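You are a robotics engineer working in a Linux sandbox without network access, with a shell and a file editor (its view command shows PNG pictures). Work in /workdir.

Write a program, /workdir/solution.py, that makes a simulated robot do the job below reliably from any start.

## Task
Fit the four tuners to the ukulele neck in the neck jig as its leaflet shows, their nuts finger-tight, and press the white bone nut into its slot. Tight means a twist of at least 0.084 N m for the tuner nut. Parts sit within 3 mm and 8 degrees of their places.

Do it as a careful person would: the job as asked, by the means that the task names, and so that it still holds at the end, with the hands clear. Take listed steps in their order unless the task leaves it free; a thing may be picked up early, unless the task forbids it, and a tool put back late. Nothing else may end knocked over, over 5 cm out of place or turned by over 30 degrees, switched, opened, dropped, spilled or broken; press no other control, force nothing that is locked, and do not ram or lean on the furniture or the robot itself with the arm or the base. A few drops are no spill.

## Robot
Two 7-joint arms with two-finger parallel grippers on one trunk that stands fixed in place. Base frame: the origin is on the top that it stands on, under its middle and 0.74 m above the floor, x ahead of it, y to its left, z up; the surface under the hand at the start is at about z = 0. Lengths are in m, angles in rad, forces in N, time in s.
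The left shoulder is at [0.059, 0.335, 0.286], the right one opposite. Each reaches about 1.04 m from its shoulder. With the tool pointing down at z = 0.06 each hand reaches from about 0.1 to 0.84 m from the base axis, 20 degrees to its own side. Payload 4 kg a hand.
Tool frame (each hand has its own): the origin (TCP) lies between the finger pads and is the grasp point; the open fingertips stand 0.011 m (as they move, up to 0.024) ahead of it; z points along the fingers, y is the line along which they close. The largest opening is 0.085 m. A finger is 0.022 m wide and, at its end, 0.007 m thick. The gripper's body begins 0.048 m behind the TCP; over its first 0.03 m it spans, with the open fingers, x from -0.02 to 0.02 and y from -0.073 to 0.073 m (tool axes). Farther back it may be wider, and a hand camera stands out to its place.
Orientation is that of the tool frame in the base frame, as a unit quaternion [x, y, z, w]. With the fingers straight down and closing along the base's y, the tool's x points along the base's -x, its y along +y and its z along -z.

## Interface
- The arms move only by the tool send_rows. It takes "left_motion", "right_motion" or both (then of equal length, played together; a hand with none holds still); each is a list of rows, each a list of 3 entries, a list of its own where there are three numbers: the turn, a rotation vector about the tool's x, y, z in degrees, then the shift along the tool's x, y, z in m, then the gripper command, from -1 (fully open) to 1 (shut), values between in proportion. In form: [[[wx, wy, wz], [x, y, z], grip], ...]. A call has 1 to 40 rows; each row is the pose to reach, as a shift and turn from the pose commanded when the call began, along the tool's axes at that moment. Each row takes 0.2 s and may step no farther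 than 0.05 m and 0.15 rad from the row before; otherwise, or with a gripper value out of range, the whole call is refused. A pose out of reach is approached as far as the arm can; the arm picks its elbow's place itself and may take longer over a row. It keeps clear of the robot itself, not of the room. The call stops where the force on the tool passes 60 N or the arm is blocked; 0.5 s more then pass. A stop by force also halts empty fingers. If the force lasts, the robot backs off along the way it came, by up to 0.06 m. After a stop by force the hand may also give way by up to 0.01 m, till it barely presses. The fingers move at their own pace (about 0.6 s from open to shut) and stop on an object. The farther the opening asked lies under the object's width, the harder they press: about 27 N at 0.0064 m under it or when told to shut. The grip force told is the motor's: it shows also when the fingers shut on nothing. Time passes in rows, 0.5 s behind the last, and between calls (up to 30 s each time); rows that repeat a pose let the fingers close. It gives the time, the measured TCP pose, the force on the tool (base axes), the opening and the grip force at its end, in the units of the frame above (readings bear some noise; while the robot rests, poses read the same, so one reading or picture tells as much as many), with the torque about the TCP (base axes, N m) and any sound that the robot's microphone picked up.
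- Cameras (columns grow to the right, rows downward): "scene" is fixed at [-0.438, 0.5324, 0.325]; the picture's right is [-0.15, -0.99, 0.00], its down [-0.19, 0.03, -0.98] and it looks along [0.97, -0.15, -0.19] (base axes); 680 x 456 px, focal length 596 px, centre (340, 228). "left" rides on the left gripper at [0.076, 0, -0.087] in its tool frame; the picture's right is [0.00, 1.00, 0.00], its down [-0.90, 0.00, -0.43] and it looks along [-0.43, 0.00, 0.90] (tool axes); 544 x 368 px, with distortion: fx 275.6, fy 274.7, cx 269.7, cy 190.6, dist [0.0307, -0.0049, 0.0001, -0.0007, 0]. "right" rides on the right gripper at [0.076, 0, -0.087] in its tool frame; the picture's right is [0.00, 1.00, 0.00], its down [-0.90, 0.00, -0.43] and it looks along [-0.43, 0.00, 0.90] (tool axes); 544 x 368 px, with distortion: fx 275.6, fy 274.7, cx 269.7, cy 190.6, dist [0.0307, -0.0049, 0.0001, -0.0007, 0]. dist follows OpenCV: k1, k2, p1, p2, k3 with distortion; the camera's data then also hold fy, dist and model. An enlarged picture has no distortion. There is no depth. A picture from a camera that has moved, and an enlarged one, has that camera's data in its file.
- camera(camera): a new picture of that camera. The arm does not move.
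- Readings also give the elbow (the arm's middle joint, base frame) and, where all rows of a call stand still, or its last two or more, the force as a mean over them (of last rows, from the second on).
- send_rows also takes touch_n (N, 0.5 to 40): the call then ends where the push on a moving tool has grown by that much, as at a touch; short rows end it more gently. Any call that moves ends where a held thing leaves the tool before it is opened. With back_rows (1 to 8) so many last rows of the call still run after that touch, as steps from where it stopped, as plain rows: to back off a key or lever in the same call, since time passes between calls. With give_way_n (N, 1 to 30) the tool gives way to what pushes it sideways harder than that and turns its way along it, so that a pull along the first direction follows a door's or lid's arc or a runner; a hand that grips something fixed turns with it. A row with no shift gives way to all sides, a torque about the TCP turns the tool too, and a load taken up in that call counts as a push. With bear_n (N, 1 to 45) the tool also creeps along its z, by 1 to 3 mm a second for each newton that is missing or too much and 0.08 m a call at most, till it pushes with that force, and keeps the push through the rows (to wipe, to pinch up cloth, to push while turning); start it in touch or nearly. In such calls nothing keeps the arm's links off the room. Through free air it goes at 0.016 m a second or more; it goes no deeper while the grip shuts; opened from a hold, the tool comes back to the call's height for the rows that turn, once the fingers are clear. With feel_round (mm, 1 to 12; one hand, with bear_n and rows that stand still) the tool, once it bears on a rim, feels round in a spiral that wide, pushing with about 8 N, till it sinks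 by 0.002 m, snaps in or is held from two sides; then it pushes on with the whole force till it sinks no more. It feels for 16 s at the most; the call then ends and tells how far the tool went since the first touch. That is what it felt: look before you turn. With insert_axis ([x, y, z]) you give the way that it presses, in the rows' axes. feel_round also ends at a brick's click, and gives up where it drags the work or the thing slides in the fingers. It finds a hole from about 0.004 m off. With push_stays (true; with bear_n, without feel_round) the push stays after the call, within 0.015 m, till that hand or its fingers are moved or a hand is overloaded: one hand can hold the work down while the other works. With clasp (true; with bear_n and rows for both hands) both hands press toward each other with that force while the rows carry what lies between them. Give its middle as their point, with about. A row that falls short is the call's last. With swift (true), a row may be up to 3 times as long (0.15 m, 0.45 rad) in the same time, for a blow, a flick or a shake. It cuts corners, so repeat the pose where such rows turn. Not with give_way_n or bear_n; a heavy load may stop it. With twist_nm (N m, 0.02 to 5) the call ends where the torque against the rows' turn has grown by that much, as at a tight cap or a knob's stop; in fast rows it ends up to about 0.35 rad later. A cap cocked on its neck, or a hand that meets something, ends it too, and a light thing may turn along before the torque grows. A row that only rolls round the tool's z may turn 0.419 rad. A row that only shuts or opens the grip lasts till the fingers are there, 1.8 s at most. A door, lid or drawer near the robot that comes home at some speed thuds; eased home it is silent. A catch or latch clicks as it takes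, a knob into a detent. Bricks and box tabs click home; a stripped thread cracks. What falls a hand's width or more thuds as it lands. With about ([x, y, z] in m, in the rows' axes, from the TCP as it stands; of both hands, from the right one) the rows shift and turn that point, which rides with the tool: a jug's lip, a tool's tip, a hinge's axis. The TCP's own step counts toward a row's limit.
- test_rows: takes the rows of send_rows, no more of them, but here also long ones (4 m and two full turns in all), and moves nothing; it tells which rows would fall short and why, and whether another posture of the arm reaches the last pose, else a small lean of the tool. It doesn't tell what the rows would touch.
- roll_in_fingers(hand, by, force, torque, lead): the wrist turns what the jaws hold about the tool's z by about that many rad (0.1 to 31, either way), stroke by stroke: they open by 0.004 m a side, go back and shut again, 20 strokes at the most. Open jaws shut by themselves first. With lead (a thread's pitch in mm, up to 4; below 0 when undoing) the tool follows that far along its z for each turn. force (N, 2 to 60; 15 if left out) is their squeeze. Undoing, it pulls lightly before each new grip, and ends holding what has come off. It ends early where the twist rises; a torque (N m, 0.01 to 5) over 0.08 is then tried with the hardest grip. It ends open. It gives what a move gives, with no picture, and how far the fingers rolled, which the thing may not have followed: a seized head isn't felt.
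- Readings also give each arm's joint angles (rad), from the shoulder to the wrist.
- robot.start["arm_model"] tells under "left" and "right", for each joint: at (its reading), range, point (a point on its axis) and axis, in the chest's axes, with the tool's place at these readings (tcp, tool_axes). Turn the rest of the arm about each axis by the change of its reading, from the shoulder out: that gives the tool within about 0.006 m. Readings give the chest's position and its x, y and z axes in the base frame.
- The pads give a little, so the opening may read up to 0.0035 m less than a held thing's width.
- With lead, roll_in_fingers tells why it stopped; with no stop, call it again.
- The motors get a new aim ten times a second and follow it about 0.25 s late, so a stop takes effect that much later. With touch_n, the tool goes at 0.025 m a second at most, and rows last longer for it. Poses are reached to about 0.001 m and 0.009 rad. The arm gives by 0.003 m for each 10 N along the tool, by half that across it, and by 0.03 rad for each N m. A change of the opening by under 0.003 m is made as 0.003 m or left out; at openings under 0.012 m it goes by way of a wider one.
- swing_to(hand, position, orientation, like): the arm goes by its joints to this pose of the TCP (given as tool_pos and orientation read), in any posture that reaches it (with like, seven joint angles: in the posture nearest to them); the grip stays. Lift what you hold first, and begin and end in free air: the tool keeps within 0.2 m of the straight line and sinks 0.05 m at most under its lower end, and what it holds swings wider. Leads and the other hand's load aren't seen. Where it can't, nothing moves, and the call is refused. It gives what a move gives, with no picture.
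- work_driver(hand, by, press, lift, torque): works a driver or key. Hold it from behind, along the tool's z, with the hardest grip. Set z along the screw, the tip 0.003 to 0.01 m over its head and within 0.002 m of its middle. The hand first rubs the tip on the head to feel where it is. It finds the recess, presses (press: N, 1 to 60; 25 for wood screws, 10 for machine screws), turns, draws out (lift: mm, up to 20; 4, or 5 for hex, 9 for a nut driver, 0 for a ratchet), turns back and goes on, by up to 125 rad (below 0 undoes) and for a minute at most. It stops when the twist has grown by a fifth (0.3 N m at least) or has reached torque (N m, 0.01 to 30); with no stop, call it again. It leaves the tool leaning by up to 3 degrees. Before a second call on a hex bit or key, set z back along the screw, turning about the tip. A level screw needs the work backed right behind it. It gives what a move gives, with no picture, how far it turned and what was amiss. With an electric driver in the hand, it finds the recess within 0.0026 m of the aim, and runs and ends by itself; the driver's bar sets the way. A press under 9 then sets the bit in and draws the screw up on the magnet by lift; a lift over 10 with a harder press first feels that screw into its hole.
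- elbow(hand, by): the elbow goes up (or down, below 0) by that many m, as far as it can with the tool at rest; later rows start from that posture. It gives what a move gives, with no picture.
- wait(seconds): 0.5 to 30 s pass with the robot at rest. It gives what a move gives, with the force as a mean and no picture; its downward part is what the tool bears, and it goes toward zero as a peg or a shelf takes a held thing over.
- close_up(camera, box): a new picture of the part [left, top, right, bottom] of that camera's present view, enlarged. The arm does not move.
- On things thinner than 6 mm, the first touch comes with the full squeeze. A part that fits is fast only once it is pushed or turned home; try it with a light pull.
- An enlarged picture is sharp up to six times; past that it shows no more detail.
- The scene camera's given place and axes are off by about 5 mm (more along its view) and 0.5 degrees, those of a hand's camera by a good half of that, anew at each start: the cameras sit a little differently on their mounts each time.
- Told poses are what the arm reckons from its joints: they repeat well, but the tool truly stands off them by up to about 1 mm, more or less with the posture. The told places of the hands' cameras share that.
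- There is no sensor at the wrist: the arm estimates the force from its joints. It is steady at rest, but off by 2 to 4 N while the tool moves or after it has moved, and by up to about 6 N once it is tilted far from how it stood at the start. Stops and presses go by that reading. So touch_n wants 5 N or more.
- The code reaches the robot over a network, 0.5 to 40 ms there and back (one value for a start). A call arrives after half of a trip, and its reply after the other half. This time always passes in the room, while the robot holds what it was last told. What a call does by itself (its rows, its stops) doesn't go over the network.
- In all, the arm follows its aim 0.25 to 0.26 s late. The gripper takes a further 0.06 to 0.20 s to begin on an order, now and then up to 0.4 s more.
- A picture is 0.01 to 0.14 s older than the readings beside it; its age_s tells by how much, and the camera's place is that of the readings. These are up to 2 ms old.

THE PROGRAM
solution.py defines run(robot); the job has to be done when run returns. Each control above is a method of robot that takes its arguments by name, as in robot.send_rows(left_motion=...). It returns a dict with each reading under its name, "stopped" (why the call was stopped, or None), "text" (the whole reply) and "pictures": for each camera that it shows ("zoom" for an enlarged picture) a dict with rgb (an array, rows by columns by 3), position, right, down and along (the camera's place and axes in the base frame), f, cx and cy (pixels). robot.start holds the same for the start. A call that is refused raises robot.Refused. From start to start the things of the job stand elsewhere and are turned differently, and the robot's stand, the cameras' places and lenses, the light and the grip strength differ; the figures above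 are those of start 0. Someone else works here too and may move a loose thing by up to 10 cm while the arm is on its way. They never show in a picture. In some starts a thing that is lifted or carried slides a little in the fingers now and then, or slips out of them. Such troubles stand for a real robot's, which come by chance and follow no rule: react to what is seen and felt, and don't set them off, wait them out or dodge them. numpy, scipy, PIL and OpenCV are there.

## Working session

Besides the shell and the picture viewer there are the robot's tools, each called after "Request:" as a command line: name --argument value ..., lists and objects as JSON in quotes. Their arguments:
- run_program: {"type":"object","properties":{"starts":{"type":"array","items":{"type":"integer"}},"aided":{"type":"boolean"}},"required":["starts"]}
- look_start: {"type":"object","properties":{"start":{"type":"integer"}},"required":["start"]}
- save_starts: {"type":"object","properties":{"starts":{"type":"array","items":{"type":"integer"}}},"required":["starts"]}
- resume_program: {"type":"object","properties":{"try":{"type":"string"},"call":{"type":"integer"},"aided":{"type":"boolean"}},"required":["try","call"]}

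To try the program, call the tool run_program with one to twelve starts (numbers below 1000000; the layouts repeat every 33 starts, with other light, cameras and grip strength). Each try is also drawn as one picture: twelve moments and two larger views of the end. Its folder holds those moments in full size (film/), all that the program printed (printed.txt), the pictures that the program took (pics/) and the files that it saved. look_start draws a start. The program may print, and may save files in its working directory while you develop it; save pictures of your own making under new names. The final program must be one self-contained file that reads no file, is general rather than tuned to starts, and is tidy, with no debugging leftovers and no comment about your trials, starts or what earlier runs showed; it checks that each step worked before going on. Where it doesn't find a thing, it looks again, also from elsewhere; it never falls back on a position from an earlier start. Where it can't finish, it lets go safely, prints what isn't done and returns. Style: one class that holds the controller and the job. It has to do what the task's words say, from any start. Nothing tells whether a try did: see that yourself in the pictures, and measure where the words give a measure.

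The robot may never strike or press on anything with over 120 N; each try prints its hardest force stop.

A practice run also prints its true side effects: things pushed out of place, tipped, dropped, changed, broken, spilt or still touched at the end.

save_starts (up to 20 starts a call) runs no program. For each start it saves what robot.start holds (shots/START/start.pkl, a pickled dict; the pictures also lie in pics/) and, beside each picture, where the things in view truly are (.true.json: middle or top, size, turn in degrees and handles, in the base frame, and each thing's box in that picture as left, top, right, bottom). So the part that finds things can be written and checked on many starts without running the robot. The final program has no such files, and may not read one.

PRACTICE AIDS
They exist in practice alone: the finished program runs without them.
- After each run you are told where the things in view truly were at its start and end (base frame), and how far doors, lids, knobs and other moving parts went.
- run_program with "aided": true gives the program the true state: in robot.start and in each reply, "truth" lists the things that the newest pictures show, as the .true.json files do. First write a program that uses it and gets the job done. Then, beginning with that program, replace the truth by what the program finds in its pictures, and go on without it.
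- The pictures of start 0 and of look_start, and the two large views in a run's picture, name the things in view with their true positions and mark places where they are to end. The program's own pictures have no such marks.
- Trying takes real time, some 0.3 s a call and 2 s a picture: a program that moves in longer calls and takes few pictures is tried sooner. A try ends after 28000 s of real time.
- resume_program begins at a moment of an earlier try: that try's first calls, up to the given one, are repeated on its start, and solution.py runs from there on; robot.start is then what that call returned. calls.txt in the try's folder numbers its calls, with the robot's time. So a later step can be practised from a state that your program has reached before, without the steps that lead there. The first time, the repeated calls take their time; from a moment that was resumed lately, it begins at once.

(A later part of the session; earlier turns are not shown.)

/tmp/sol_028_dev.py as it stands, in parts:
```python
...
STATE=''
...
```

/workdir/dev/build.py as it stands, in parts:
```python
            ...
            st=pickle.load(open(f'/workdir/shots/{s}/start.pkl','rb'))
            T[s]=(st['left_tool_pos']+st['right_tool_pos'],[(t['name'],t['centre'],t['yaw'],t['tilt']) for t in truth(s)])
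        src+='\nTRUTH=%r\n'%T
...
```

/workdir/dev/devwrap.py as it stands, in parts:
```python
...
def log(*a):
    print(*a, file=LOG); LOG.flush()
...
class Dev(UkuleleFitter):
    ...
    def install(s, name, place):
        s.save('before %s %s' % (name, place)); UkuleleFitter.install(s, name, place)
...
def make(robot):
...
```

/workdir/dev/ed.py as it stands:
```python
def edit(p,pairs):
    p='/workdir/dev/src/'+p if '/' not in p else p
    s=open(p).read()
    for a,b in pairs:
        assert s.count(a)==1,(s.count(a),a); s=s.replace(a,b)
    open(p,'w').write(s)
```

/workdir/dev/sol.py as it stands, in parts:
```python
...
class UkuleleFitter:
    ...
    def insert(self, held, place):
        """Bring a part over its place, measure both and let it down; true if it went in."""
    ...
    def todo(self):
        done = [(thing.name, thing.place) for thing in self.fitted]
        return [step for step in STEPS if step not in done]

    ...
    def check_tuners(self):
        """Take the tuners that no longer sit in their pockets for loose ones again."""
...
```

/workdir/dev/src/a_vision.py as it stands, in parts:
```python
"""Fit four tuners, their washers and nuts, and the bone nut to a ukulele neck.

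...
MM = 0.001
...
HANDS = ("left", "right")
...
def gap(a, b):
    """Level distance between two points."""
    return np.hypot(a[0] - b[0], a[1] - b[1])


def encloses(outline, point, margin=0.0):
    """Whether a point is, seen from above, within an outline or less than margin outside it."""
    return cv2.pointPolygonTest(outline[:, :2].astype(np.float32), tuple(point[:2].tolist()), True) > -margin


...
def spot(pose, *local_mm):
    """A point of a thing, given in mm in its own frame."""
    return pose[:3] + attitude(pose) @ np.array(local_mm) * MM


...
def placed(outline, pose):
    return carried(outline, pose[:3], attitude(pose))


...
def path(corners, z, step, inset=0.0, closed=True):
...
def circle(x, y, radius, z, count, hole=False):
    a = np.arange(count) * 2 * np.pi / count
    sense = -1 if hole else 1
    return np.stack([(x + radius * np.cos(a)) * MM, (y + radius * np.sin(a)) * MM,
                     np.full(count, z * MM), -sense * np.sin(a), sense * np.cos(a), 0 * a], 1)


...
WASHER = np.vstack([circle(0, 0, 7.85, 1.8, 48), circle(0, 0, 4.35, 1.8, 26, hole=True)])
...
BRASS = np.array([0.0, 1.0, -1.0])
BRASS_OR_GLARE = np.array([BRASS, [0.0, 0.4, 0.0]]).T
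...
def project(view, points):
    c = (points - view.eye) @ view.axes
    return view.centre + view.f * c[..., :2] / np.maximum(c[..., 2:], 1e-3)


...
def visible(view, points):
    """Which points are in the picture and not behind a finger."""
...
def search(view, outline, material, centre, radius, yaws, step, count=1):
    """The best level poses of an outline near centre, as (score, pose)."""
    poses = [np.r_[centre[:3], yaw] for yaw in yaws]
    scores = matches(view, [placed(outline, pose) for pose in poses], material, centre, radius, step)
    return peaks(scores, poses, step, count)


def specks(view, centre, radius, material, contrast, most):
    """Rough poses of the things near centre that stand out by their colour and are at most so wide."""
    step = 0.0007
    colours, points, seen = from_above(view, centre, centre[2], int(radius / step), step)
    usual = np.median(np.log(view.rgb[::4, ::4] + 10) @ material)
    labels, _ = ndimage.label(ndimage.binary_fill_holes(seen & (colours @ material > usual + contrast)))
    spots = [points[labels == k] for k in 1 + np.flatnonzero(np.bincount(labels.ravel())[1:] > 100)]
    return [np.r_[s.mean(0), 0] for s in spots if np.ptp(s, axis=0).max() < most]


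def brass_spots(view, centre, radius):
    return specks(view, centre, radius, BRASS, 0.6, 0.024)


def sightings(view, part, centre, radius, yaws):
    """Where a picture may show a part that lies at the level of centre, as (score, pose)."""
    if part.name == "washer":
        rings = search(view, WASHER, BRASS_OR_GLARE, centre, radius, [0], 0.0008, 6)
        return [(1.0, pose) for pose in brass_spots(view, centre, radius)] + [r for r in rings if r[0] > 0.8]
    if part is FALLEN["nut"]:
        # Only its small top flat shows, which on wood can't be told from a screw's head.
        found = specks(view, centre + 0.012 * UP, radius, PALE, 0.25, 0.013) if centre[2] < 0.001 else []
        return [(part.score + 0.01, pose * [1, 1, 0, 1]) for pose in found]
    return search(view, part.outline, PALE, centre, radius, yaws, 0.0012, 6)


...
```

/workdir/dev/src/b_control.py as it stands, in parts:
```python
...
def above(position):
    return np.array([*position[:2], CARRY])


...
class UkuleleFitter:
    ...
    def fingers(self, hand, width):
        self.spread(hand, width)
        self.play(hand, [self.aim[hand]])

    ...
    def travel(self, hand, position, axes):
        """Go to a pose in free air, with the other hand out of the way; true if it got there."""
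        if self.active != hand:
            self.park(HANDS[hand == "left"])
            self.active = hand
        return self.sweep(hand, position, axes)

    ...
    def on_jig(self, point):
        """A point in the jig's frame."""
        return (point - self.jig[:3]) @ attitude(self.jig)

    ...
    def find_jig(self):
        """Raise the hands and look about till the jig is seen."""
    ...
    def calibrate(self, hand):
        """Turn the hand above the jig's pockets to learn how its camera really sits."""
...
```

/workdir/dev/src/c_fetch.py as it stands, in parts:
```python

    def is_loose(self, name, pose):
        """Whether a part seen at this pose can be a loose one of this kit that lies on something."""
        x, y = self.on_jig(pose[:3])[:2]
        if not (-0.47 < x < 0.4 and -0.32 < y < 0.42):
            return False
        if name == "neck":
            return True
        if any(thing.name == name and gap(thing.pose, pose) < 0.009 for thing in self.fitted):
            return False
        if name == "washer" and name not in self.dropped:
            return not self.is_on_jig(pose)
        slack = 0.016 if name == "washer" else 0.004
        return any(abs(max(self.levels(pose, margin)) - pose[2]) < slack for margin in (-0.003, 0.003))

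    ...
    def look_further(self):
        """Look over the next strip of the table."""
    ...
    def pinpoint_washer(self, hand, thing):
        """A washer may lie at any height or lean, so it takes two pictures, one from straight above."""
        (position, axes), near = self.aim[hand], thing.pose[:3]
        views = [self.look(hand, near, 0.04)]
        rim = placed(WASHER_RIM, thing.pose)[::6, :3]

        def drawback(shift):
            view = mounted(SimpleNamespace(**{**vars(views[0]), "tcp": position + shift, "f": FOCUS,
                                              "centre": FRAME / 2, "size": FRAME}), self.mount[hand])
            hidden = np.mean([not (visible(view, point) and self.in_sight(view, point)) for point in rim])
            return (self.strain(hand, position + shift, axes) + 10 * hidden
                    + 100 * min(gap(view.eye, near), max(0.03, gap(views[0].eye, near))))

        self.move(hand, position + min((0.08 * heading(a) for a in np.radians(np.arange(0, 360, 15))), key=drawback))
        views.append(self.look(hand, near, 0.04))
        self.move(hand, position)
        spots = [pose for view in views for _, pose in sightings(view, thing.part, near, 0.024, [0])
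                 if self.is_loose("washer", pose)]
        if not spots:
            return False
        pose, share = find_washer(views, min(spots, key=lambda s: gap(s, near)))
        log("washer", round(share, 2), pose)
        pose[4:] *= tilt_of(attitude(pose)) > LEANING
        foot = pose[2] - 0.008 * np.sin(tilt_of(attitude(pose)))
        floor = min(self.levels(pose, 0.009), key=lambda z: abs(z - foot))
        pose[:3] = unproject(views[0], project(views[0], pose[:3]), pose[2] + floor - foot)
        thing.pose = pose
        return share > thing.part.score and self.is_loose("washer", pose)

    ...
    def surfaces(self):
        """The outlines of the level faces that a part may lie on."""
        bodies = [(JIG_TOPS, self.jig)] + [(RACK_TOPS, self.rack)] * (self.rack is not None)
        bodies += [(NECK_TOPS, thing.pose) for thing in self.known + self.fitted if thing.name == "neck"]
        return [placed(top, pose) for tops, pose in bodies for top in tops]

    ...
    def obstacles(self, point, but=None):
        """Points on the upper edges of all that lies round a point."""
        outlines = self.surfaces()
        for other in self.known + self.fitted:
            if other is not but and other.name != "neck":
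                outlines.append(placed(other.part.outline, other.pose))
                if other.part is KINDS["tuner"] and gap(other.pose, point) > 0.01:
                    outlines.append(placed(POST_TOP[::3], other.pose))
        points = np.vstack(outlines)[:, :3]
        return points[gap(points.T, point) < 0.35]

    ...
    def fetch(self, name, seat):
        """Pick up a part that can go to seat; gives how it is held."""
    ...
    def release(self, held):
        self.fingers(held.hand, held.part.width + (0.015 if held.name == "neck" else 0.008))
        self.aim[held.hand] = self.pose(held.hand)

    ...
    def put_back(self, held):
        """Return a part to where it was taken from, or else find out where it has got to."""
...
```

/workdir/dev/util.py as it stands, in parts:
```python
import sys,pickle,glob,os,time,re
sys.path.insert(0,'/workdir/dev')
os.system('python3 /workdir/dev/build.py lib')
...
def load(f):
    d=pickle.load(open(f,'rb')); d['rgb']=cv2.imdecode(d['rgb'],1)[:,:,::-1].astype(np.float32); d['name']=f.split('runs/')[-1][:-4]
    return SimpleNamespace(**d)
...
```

```bash
cd /workdir/dev; cat > /tmp/e5.py <<'EOF'
import sys; sys.path.insert(0,'/workdir/dev')
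from ed import edit
edit('c_fetch.py',[
('''    def is_loose(self, name, pose):''','''    def is_loose(self, name, pose, slack=0.004):'''),
('''        slack = 0.016 if name == "washer" else 0.004
''',''),
('''for _, pose in sightings(view, thing.part, near, 0.024, [0])
                 if self.is_loose("washer", pose)]''','''for _, pose in sightings(view, thing.part, near, 0.024, [0])
                 if self.is_loose("washer", pose, 0.016)]'''),
('''self.is_loose("washer", pose)
''','''self.is_loose("washer", pose, 0.016)
'''),
('''        """Points on the upper edges of all that lies round a point."""
        outlines = self.surfaces()
''','''        """Points on top of all that lies round a point."""
        outlines = self.surfaces()
        grid = point[:2] + MM * np.mgrid[-35:36:5, -35:36:5].reshape(2, -1).T
        outlines += [np.array([[*p, *top[0, 2:]]]) for top in outlines if encloses(top, point, 0.04)
                     for p in grid if encloses(top, p)]
'''),
])
EOF
python3 /tmp/e5.py; cat > t28.py <<'EOF'
from util import *
# colour on rings of washers and nuts
import collections
R=collections.defaultdict(list)
for f in sorted(glob.glob('/workdir/runs/024_start*/v*_look_further.pkl'))[::3]+sorted(glob.glob('/workdir/runs/024_start*/v*_shows.pkl'))[::3]+sorted(glob.glob('/workdir/runs/024_start*/v*_pinpoint_washer.pkl'))[::3]:
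    v=load(f); usual=np.median(np.log(v.rgb[::4, ::4] + 10) @ BRASS)
    for t in v.truth or []:
        if t['name'] in('tuner nut','brass tuner washer') and t['tilt']%180<5:
            c=np.array(t['centre'])+[0,0,0.001 if 'washer' in t['name'] else 0.003]
            P=placed(circle(0,0,5.6,0,12),np.r_[c,0])[:,:3]
            if not visible(v,P).all(): continue
            px=np.rint(project(v,P)).astype(int); col=np.log(v.rgb[px[:,1],px[:,0]]+10)@BRASS
            R[t['name'],c[2]>0.03].append((np.median(col),np.median(col)-usual))
for k,x in R.items(): print(k,len(x),np.percentile(x,[0,2,10,50,90,98,100],axis=0).T.round(2))
EOF
python3 t28.py
```

```text
('tuner nut', np.False_) 64 [[-0.    0.    0.01  0.05  0.15  0.18  0.19]
 [-0.29 -0.29 -0.26 -0.23 -0.14 -0.12 -0.1 ]]
('brass tuner washer', np.False_) 133 [[ 0.    0.11  0.73  0.94  1.13  1.27  1.35]
 [-0.26 -0.2   0.43  0.65  0.79  0.91  0.98]]
('brass tuner washer', np.True_) 27 [[ 0.16  0.24  0.37  0.94  1.2   1.23  1.23]
 [-0.12 -0.01  0.11  0.58  0.83  0.87  0.89]]
('tuner nut', np.True_) 3 [[ 0.03  0.03  0.03  0.04  0.04  0.04  0.04]
 [-0.23 -0.23 -0.23 -0.22 -0.22 -0.22 -0.22]]
```

```bash
cd /workdir/dev; cat > /tmp/e6.py <<'EOF'
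import sys; sys.path.insert(0,'/workdir/dev')
from ed import edit
edit('a_vision.py',[
('''def specks(view''','''def tint(rgb, material):
    return np.median(np.log(rgb + 10) @ material)


def specks(view'''),
('''    usual = np.median(np.log(view.rgb[::4, ::4] + 10) @ material)
''','''    usual = tint(view.rgb[::4, ::4], material)
'''),
('''def brass_spots(view, centre, radius):
    return specks(view, centre, radius, BRASS, 0.6, 0.024)
''','''def washers(view, centre, radius):
    """Washers are known by their colour or, in glare and beside other brass, as rings that aren't grey."""
    found = [(1.0, pose) for pose in specks(view, centre, radius, BRASS, 0.6, 0.024)]
    for score, pose in search(view, WASHER, BRASS_OR_GLARE, centre, radius, [0], 0.0008, 6):
        ring = project(view, placed(circle(0, 0, 5.6, 2, 12), pose)[:, :3]).astype(np.float32)[None]
        colours = cv2.remap(view.rgb, ring, None, cv2.INTER_LINEAR)
        if score > 0.78 and tint(colours, BRASS) > tint(view.rgb[::4, ::4], BRASS) - 0.05:
            found.append((score, pose))
    return found
'''),
('''        rings = search(view, WASHER, BRASS_OR_GLARE, centre, radius, [0], 0.0008, 6)
        return [(1.0, pose) for pose in brass_spots(view, centre, radius)] + [r for r in rings if r[0] > 0.8]
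''','''        return washers(view, centre, radius)
'''),
])
edit('c_fetch.py',[('sightings(view, thing.part, near, 0.024, [0])','washers(view, near, 0.024)')])
EOF
python3 /tmp/e6.py; python3 t27.py
cat > m10.py <<'EOF'
# drop parts over the jig on purpose and let the program recover
def run(robot):
    d = make(robot); rng = np.random.default_rng(int(abs(robot.start['left_tool_pos'][0]) * 1e4) + SEED)
    Dev.screw_down = lambda s, held, place: (s.release(held), True)[1]
    def drops(name, place, count):
        seat = d.seat(name, place); held = d.fetch(name, seat)
        for k in range(count):
            x, y = rng.uniform(-65, 65), rng.uniform(-55, 55)
            if name == 'bone nut': x += 30
            log('EV drop', name, round(x), round(y)); h = held.hand
            d.travel(h, above(spot(d.jig, x, y, 0)), d.aim[h][1]); d.fingers(h, held.part.width + 0.012)
            d.put_back(held)
            if d.shaken: d.check_tuners()
            t0 = d.now['time']
            try: held = d.fetch(name, seat)
            except RuntimeError as e: log('EV FAILED', e); return
            log('EV got', round(d.now['time'] - t0), np.round(d.on_jig(held.origin[0])[:2] * 1000))
        d.put_back(held)
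    try:
        if not STATE:
            d.find_jig()
            for hand in reversed(HANDS):
                if gap(d.shoulder[hand], d.jig) < 0.68: d.calibrate(hand)
            for _ in range(3): d.look_further()
        for done, count in PLAN:
            while len(d.fitted) < done: d.install(*d.todo()[0])
            if count: drops(*d.todo()[0], count)
    except Exception: log(traceback.format_exc()); raise
SEED = 0
PLAN = [(7, 6)]
EOF
cat > dr.py <<'EOF'
import sys,re
for d in sys.argv[1:]:
    print('=====',d,end=''); on=False
    for l in open(d+'/log.txt'):
        l=l.rstrip()
        if l.startswith('EV drop'): on=True; print('\n'+l[3:],end=': ')
        elif not on: continue
        elif 'picture' in l and 'look_round' in l: print('R'+l.split()[0],end=' '); 
        elif 'picture' in l: pic=l.split()[0]
        elif l.startswith('pinpoint'):
            a=re.findall(r'\[([^]]*)\]',l)[-1].split(); a=[float(x) for x in a]
            print('P%s%s'%(pic,'(z%.0f%s%s)'%(a[2]*1000,' t%.1f'%(a[4]**2+a[5]**2)**.5 if len(a)>4 and (a[4] or a[5]) else '',' fallen' if l.endswith('True') else '') if ' True [' in l else 'NO'),end=' ')
        elif l.startswith('grasped'): print('G' if 'True' in l else 'MISS',end=' ')
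        elif l.startswith('EV right'): print('RIGHT(%s %s'%(l.split()[-1],'f' if 'True' in l else 'move'),end=' ')
        elif l.startswith('EV '): print('<'+re.sub(r'\s+',' ',re.sub(r'\.\d*','',l[3:]))+'>',end=' ')
        elif l.startswith('known'): print('L',end='')
        elif l.startswith('Traceback'): print('CRASH',end='')
        elif 'REFUSED' in l: print('ref',end=' ')
        elif 'out of reach' in l: print('short'+l.split()[0],end=' ')
        elif 'left the tool' in l: print('lost'+l.split()[0],end=' ')
    print()
EOF
python3 build.py dev m10.py
```

```text
v0300_look_round 2.3 [(1.0, array([ -7., -41.,  15.]))]
grasp 38.2 right [ -7. -43.  40.] [[-1.    0.    0.  ]
 [-0.   -0.34 -0.94]] 
rake 30.5 right [ -0. -54.  39.] [[-1. -0.  0.]
 [ 0.  0. -1.]] [-0.   -0.04  0.  ]
720 0.357039213180542
v0252_look_round 2.1 [(0.87, array([-36.,  28.,  36.]))]
grasp 6.5 right [-35.  27.  62.] [[-0.59 -0.81  0.  ]
 [ 0.28 -0.2  -0.94]] 
rake 23.3 right [-42.  28.  62.] [[-0.  1.  0.]
 [ 0.  0. -1.]] [-0.0283 -0.0283  0.    ]
960 0.27246761322021484
v0254_look_further 4.1 []
v0255_look_further 3.4 []
v0257_look_further 4.1 []
v0258_look_further 1.9 []
v0260_look_further 5.5 []
v0261_look_further 3.2 []
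```

Request:
run_program --starts '[36,44,59,63]' --aided true

```text
start 36: the program ran to its end; ended at 1250 s after 659 calls; force stops 0; side effects: none; picture: runs/029_start36/film.png
truly, at the start (base frame, m): ukulele neck middle [0.734, 0.398, 0.011], turned -134.0 degrees; ukulele tuner middle [0.59, 0.139, 0.021], turned -126.0 degrees; brass tuner washer middle [0.538, 0.256, 0.015], turned -136.0 degrees; ukulele tuner middle [0.341, 0.151, 0.021], turned -122.0 degrees; brass tuner washer middle [0.513, 0.225, 0.015], turned -138.0 degrees; ukulele tuner middle [0.469, 0.279, 0.021], turned -90.0 degrees; brass tuner washer middle [0.481, 0.198, 0.015], turned -135.0 degrees; ukulele tuner middle [0.583, 0.224, 0.021], turned 165.0 degrees; brass tuner washer middle [0.448, 0.175, 0.015], turned -132.0 degrees; tuner nut middle [0.427, 0.558, 0.003], turned 13.0 degrees; tuner nut middle [0.438, 0.475, 0.003], turned -98.0 degrees; tuner nut middle [0.297, 0.343, 0.003], turned 72.0 degrees; tuner nut middle [0.395, 0.085, 0.003], turned -61.0 degrees; white bone nut middle [0.479, 0.118, 0.005], turned 13.0 degrees; maple spacer middle [0.291, 0.062, 0.016], turned -135.0 degrees; cream slug coil middle [0.307, -0.011, 0.006], turned -135.0 degrees
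truly, at the end (base frame, m): ukulele neck middle [0.659, 0.49, 0.034], turned -135.0 degrees; ukulele tuner middle [0.612, 0.398, 0.033], turned -135.0 degrees; brass tuner washer middle [0.625, 0.361, 0.007], turned -138.0 degrees; ukulele tuner middle [0.578, 0.364, 0.033], turned -135.0 degrees; brass tuner washer middle [0.605, 0.533, 0.001], turned -164.0 degrees; ukulele tuner middle [0.533, 0.409, 0.033], turned 45.0 degrees; brass tuner washer middle [0.57, 0.372, 0.037], turned -90.0 degrees; ukulele tuner middle [0.567, 0.443, 0.033], turned 45.0 degrees; brass tuner washer middle [0.542, 0.4, 0.037], turned -87.0 degrees; tuner nut middle [0.427, 0.558, 0.003], turned 13.0 degrees; tuner nut middle [0.438, 0.475, 0.003], turned -98.0 degrees; tuner nut middle [0.297, 0.343, 0.003], turned 72.0 degrees; tuner nut middle [0.395, 0.085, 0.003], turned -61.0 degrees; white bone nut middle [0.479, 0.118, 0.005], turned 13.0 degrees; bar magnet middle [0.262, 0.092, 0.016], turned -135.0 degrees; maple spacer middle [0.232, 0.122, 0.016], turned -135.0 degrees

start 44: the program ran to its end; ended at 2341 s after 1148 calls; force stops 0; side effects: none; picture: runs/029_start44/film.png
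truly, at the start (base frame, m): ukulele neck middle [0.453, 0.292, 0.011], turned -88.0 degrees; ukulele tuner middle [0.187, -0.183, 0.021], turned -107.0 degrees; brass tuner washer middle [0.406, -0.042, 0.015], turned -89.0 degrees; ukulele tuner middle [0.124, -0.208, 0.021], turned 148.0 degrees; brass tuner washer middle [0.4, -0.08, 0.015], turned -90.0 degrees; ukulele tuner middle [0.314, -0.134, 0.021], turned -134.0 degrees; brass tuner washer middle [0.4, -0.12, 0.015], turned -90.0 degrees; ukulele tuner middle [0.47, -0.012, 0.021], turned 105.0 degrees; brass tuner washer middle [0.4, -0.16, 0.015], turned -90.0 degrees; tuner nut middle [0.269, -0.198, 0.003], turned 130.0 degrees; tuner nut middle [0.38, -0.227, 0.003], turned 6.0 degrees; tuner nut middle [0.181, 0.056, 0.003], turned 74.0 degrees; tuner nut middle [0.482, 0.061, 0.003], turned 134.0 degrees; white bone nut middle [0.191, 0.209, 0.005], turned -22.0 degrees; tuner leaflet middle [0.618, 0.052, 0.133], turned -92.0 degrees; maple spacer middle [0.362, -0.35, 0.016], turned -90.0 degrees
truly, at the end (base frame, m): ukulele neck middle [0.319, 0.212, 0.034], turned -90.0 degrees; ukulele tuner middle [0.352, 0.115, 0.033], turned -90.0 degrees; brass tuner washer middle [0.341, 0.067, 0.037], turned -73.0 degrees; ukulele tuner middle [0.352, 0.067, 0.033], turned -90.0 degrees; brass tuner washer middle [0.3, 0.066, 0.037], turned -63.0 degrees; ukulele tuner middle [0.288, 0.066, 0.033], turned 90.0 degrees; brass tuner washer middle [0.351, 0.087, 0.037], turned -177.0 degrees; ukulele tuner middle [0.288, 0.114, 0.033], turned 91.0 degrees; brass tuner washer middle [0.327, 0.059, 0.037], turned -91.0 degrees; tuner nut middle [0.269, -0.198, 0.003], turned 130.0 degrees;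 tuner nut middle [0.38, -0.227, 0.003], turned 6.0 degrees; tuner nut middle [0.181, 0.056, 0.003], turned 74.0 degrees; tuner nut middle [0.482, 0.061, 0.003], turned 134.0 degrees; white bone nut middle [0.191, 0.209, 0.005], turned -22.0 degrees; tuner leaflet middle [0.618, 0.052, 0.133], turned -92.0 degrees; maple spacer middle [0.362, -0.35, 0.016], turned -90.0 degrees

start 59: the program ran to its end; ended at 1328 s after 634 calls; force stops 0; side effects: none; picture: runs/029_start59/film.png
truly, at the start (base frame, m): ukulele neck middle [0.444, 0.18, 0.011], turned -86.0 degrees; ukulele tuner middle [0.14, -0.167, 0.021], turned -24.0 degrees; brass tuner washer middle [0.4, -0.14, 0.015], turned -90.0 degrees; ukulele tuner middle [0.199, -0.239, 0.021], turned -99.0 degrees; brass tuner washer middle [0.402, -0.18, 0.015], turned -85.0 degrees; ukulele tuner middle [0.233, -0.36, 0.021], turned -167.0 degrees; brass tuner washer middle [0.4, -0.22, 0.015], turned -90.0 degrees; ukulele tuner middle [0.276, -0.221, 0.021], turned 2.0 degrees; brass tuner washer middle [0.402, -0.259, 0.015], turned -79.0 degrees; tuner nut middle [0.494, -0.259, 0.003], turned 3.0 degrees; tuner nut middle [0.24, 0.048, 0.003], turned -10.0 degrees; tuner nut middle [0.176, -0.048, 0.003], turned 106.0 degrees; tuner nut middle [0.312, -0.2, 0.003], turned -29.0 degrees; white bone nut middle [0.296, -0.129, 0.005], turned 178.0 degrees; tuner leaflet middle [0.622, 0.016, 0.133], turned -88.0 degrees; pickup leaflet middle [0.629, -0.6, 0.133], turned -90.0 degrees
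truly, at the end (base frame, m): ukulele neck middle [0.318, 0.114, 0.034], turned -90.0 degrees; ukulele tuner middle [0.352, -0.033, 0.033], turned -90.0 degrees; brass tuner washer middle [0.339, -0.033, 0.037], turned -60.0 degrees; ukulele tuner middle [0.288, -0.033, 0.033], turned 90.0 degrees; brass tuner washer middle [0.299, -0.033, 0.037], turned -37.0 degrees; ukulele tuner middle [0.287, 0.015, 0.033], turned 90.0 degrees; brass tuner washer middle [0.348, 0.045, 0.013], turned 159.0 degrees; ukulele tuner middle [0.351, 0.015, 0.033], turned -90.0 degrees; tuner nut middle [0.494, -0.259, 0.003], turned 3.0 degrees; tuner nut middle [0.24, 0.048, 0.003], turned -10.0 degrees; tuner nut middle [0.176, -0.048, 0.003], turned 106.0 degrees; tuner nut middle [0.312, -0.2, 0.003], turned -29.0 degrees; white bone nut middle [0.296, -0.129, 0.005], turned 178.0 degrees; bar magnet middle [0.32, -0.45, 0.016], turned -90.0 degrees; maple spacer middle [0.278, -0.45, 0.016], turned -90.0 degrees; maple spacer middle [0.362, -0.45, 0.016], turned -90.0 degrees

start 63: the program ran to its end; ended at 993 s after 567 calls; force stops 0; side effects: none; picture: runs/029_start63/film.png
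truly, at the start (base frame, m): ukulele neck middle [0.44, 0.295, 0.011], turned -89.0 degrees; ukulele tuner middle [0.171, -0.078, 0.021], turned 70.0 degrees; brass tuner washer middle [0.403, -0.04, 0.015], turned -91.0 degrees; ukulele tuner middle [0.193, 0.032, 0.021], turned 120.0 degrees; brass tuner washer middle [0.403, -0.08, 0.015], turned -98.0 degrees; ukulele tuner middle [0.337, -0.03, 0.021], turned 26.0 degrees; brass tuner washer middle [0.4, -0.12, 0.015], turned -90.0 degrees; ukulele tuner middle [0.161, 0.206, 0.021], turned 60.0 degrees; brass tuner washer middle [0.389, -0.172, 0.007], turned -98.0 degrees; tuner nut middle [0.277, -0.217, 0.003], turned -23.0 degrees; tuner nut middle [0.246, -0.116, 0.003], turned -54.0 degrees; tuner nut middle [0.481, -0.146, 0.003], turned 84.0 degrees; tuner nut middle [0.474, -0.244, 0.003], turned -66.0 degrees; white bone nut middle [0.514, -0.207, 0.005], turned -163.0 degrees; maple spacer middle [0.362, -0.35, 0.016], turned -90.0 degrees; cream slug coil middle [0.425, -0.39, 0.006], turned -90.0 degrees
truly, at the end (base frame, m): ukulele neck middle [0.321, 0.214, 0.034], turned -90.0 degrees; ukulele tuner middle [0.288, 0.067, 0.033], turned 90.0 degrees; brass tuner washer middle [0.301, 0.067, 0.037], turned -71.0 degrees; ukulele tuner middle [0.352, 0.067, 0.033], turned -90.0 degrees; brass tuner washer middle [0.277, 0.102, 0.019], turned -166.0 degrees; ukulele tuner middle [0.352, 0.115, 0.033], turned -90.0 degrees; brass tuner washer middle [0.341, 0.067, 0.037], turned -53.0 degrees; ukulele tuner middle [0.288, 0.115, 0.033], turned 90.0 degrees; brass tuner washer middle [0.364, 0.156, 0.013], turned -96.0 degrees; tuner nut middle [0.277, -0.217, 0.003], turned -23.0 degrees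; tuner nut middle [0.246, -0.116, 0.003], turned -54.0 degrees; tuner nut middle [0.481, -0.146, 0.003], turned 84.0 degrees; tuner nut middle [0.474, -0.244, 0.003], turned -66.0 degrees; white bone nut middle [0.514, -0.207, 0.005], turned -163.0 degrees; tuner leaflet middle [0.615, 0.103, 0.133], turned -90.0 degrees
```

```bash
cd /workdir; python3 dev/dr.py runs/029_start* | cut -c1-700
```

```text
===== runs/029_start36
drop washer 57 4: R#177 P#182(z36) G <got 20 [56 1]> 
drop washer 14 27: R#195 P#200(z36) G <got 22 [16 27]> 
drop washer 62 4: R#213 P#218(z36) lost#225 MISS P#232(z36) P#238(z36) lost#243 MISS P#251(z36) G <got 58 [57 23]> 
drop washer 64 41: R#264 P#269(z12) MISS P#282(z12) lost#288 lost#289 MISS P#296(z12) lost#303 MISS P#310(z14) G <got 83 [-128 -79]> 
drop washer 3 -52: R#323 P#328(z12) P#334(z12) <rake washer [ 1 -51 37] [ -0 -40 0] [11 -8 0]> P#346NO R#349 LLP#360(z6 t0.9) <rake washer [85 51 31] [28 28 0 ] [ 1 16 -5 ]> P#372(z0) P#378(z0) MISS P#392(z0) MISS P#405NO R#408 LLLLLP#428(z0) <rake washer [96 60 25] [8 8 0 ] [ 1 10 0]> P#441(z0) MISS P#454(z0) <rake washer [101 64 25] [8 8 0 ] [ 1 10 0]> P#467(z0) MISS P#480(z0) P#486(z0) MISS P#501(z0) P#507(z0) <rake washer [108 68 25] [8 8 0 ] [2 9 0]> P#520(z0) lost#526 MISS P#533(z0) MISS P#546(z0) MISS P#559(z0) MISS P#572(z0) MISS LP#588(z0) MISS LLLLLLLLLLLLLLLLLLLLL<FAILED no washer was found> 
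===== runs/029_start44
drop washer 49 53: R#198 <unseated (-24, -20)> R#202 <unseated (24, -20)> R#208 <unseated (24, 20)> R#212 <unseated (0, 0)> R#216 P#226(z12) MISS P#235(z12) lost#240 MISS P#248(z12) lost#253 MISS P#261(z12) MISS P#270(z12) MISS P#279(z12) MISS P#288(z12) MISS P#297(z12) <rake washer [42 51 37] [ 0 12 0] [-8 1 0]> P#310(z12) <rake washer [43 54 37] [ 0 40 0] [-39 0 -4]> P#322(z14) G <got 174 [-250 -80]> 
drop washer -32 -6: R#335 P#340(z18 t0.4) P#346(z15) MISS P#357(z19 t0.6) P#363(z15) MISS P#374(z20 t0.8) MISS P#383(z15) P#389(z18 t0.5) <rake washer [-27 0 44] [-12 -0 0] [-0 -0 17]> P#401NO R#404 P#409(z5 t0.6) P#415NO R#418 P#423NO R#426 P#431NO R#434 P#439(z18 t0.5) P#445(z20 t0.8) MISS P#454(z15) P#460(z19 t0.5) MISS P#471(z15) P#477(z19 t0.5) MISS P#488(z15) P#494(z20 t0.8) MISS P#505(z15) P#511NO R#514 P#519(z20 t0.7) P#525(z15) MISS P#536NO R#539 P#544(z20 t0.8) P#550(z15) <rake washer [-18 0 40] [12 0 0] [ 0 0 19]> P#562(z15) P#568(z20 t0.7) <rake washer [-45 -5 45 ] [-24 -0 0] [ 0 0 16]> P#578(z15) P#584(z21 t0.8) <rake washer [-49 -8 46] [-28 -28 0 ] [ 0 -0 14]> P#596(z15) P#602(
drop washer -9 -5: R#680 P#685(z17 t0.3) P#691(z17 t0.3) MISS P#702(z21 t0.8) MISS P#711(z15) P#717(z21 t0.9) <rake washer [ -2 -29 46 ] [ 0 24 0] [ 0 -0 15]> P#729(z15) P#735(z18 t0.5) MISS P#746(z17 t0.3) P#752(z21 t0.9) <rake washer [-47 -14 46] [-28 28 0 ] [ 0 0 15]> P#764(z15) P#770(z20 t0.7) MISS P#781(z15) P#787(z18 t0.4) MISS P#798(z21 t0.9) P#804(z15) <rake washer [ 1 -31 40] [-8 8 0 ] [ 0 -0 21]> P#816(z15) P#822(z22 t1.1) <rake washer [-14 -7 46] [28 28 0 ] [ 0 0 15]> P#834(z21 t0.9) MISS P#843(z15) P#849(z21 t0.9) MISS P#858(z15) P#864(z19 t0.6) MISS P#875(z15) P#881(z21 t0.9) MISS P#890(z15) P#896(z21 t1.0) <rake washer [ 1 -17 46 ] [ 0 12 0] [-0 -0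 15]> P#908(z15) P#914(z20 t0.
===== runs/029_start59
drop washer 20 28: R#181 P#186(z12) P#192(z12) <rake washer [ 1 51 37] [ 0 40 0] [-39 -0 -3]> P#204(z14) G <got 46 [-249 -77]> 
drop washer 4 24: R#217 P#222(z36) G <got 19 [ 2 20]> 
drop washer -11 50: R#235 P#240(z0) P#246(z2 t0.2) <rake washer [ 7 79 27] [ 0 40 0] [-9 -0 -2 ]> P#260NO R#263 P#268(z0) MISS P#281(z0) G <got 97 [-103 111]> 
drop washer 59 22: R#294 P#299(z36) MISS P#312NO R#315 P#320(z12) lost#326 MISS P#333(z12) lost#341 MISS P#349(z12) lost#355 MISS P#362(z7 t1.2) P#368(z7 t1.2) <rake washer [34 79 31] [ 0 40 0] [-29 0 -8]> P#380(z0) lost#385 MISS P#393(z0) P#399(z0) MISS P#414(z0) P#420(z0) lost#425 MISS P#433(z0) P#440(z0) MISS P#453(z0) lost#458 MISS P#466(z0) P#472(z0) G <got 266 [-1 86]> 
drop washer 57 -34: R#487 P#492NO R#495 LLLLLLLLP#524(z5 t0.7) P#530NO R#533 LLLLLLLLLLP#568NO R#571 LLLLLLLLLLLLLLLLLLLLL<FAILED no washer was found> 
===== runs/029_start63
drop washer -55 43: R#179 P#185(z12) P#191(z12) <rake washer [-49 54 37] [-8 8 0 ] [-6 -5 -0]> P#204(z12) MISS P#217(z12) MISS P#230(z12) lost#235 MISS P#243(z12) G <got 114 [-50 54]> 
drop washer 32 -5: R#256 P#261(z36) lost#266 MISS P#274(z36) lost#279 MISS P#287(z36) MISS P#300(z36) lost#305 MISS P#313(z36) G <got 103 [35 -7]> 
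drop washer 34 -19: R#326 P#331(z36) MISS P#344(z36) lost#351 MISS P#358(z36) MISS P#371(z36) lost#376 MISS P#384(z36) lost#390 MISS P#397(z36) MISS P#410(z36) P#416(z36) MISS P#432(z36) P#438(z36) MISS P#451(z36) G <got 194 [46 -5]> 
drop washer 3 -25: R#464 P#469(z36) G <got 17 [ 3 -25]> 
drop washer 9 44: R#482 LLLLLLLP#508(z6) MISS P#522(z6) MISS P#536(z6) G <got 164 [-264 -68]> 
drop washer 64 -43: R#549 P#554(z12) G <got 26 [ 65 -45]> 
```

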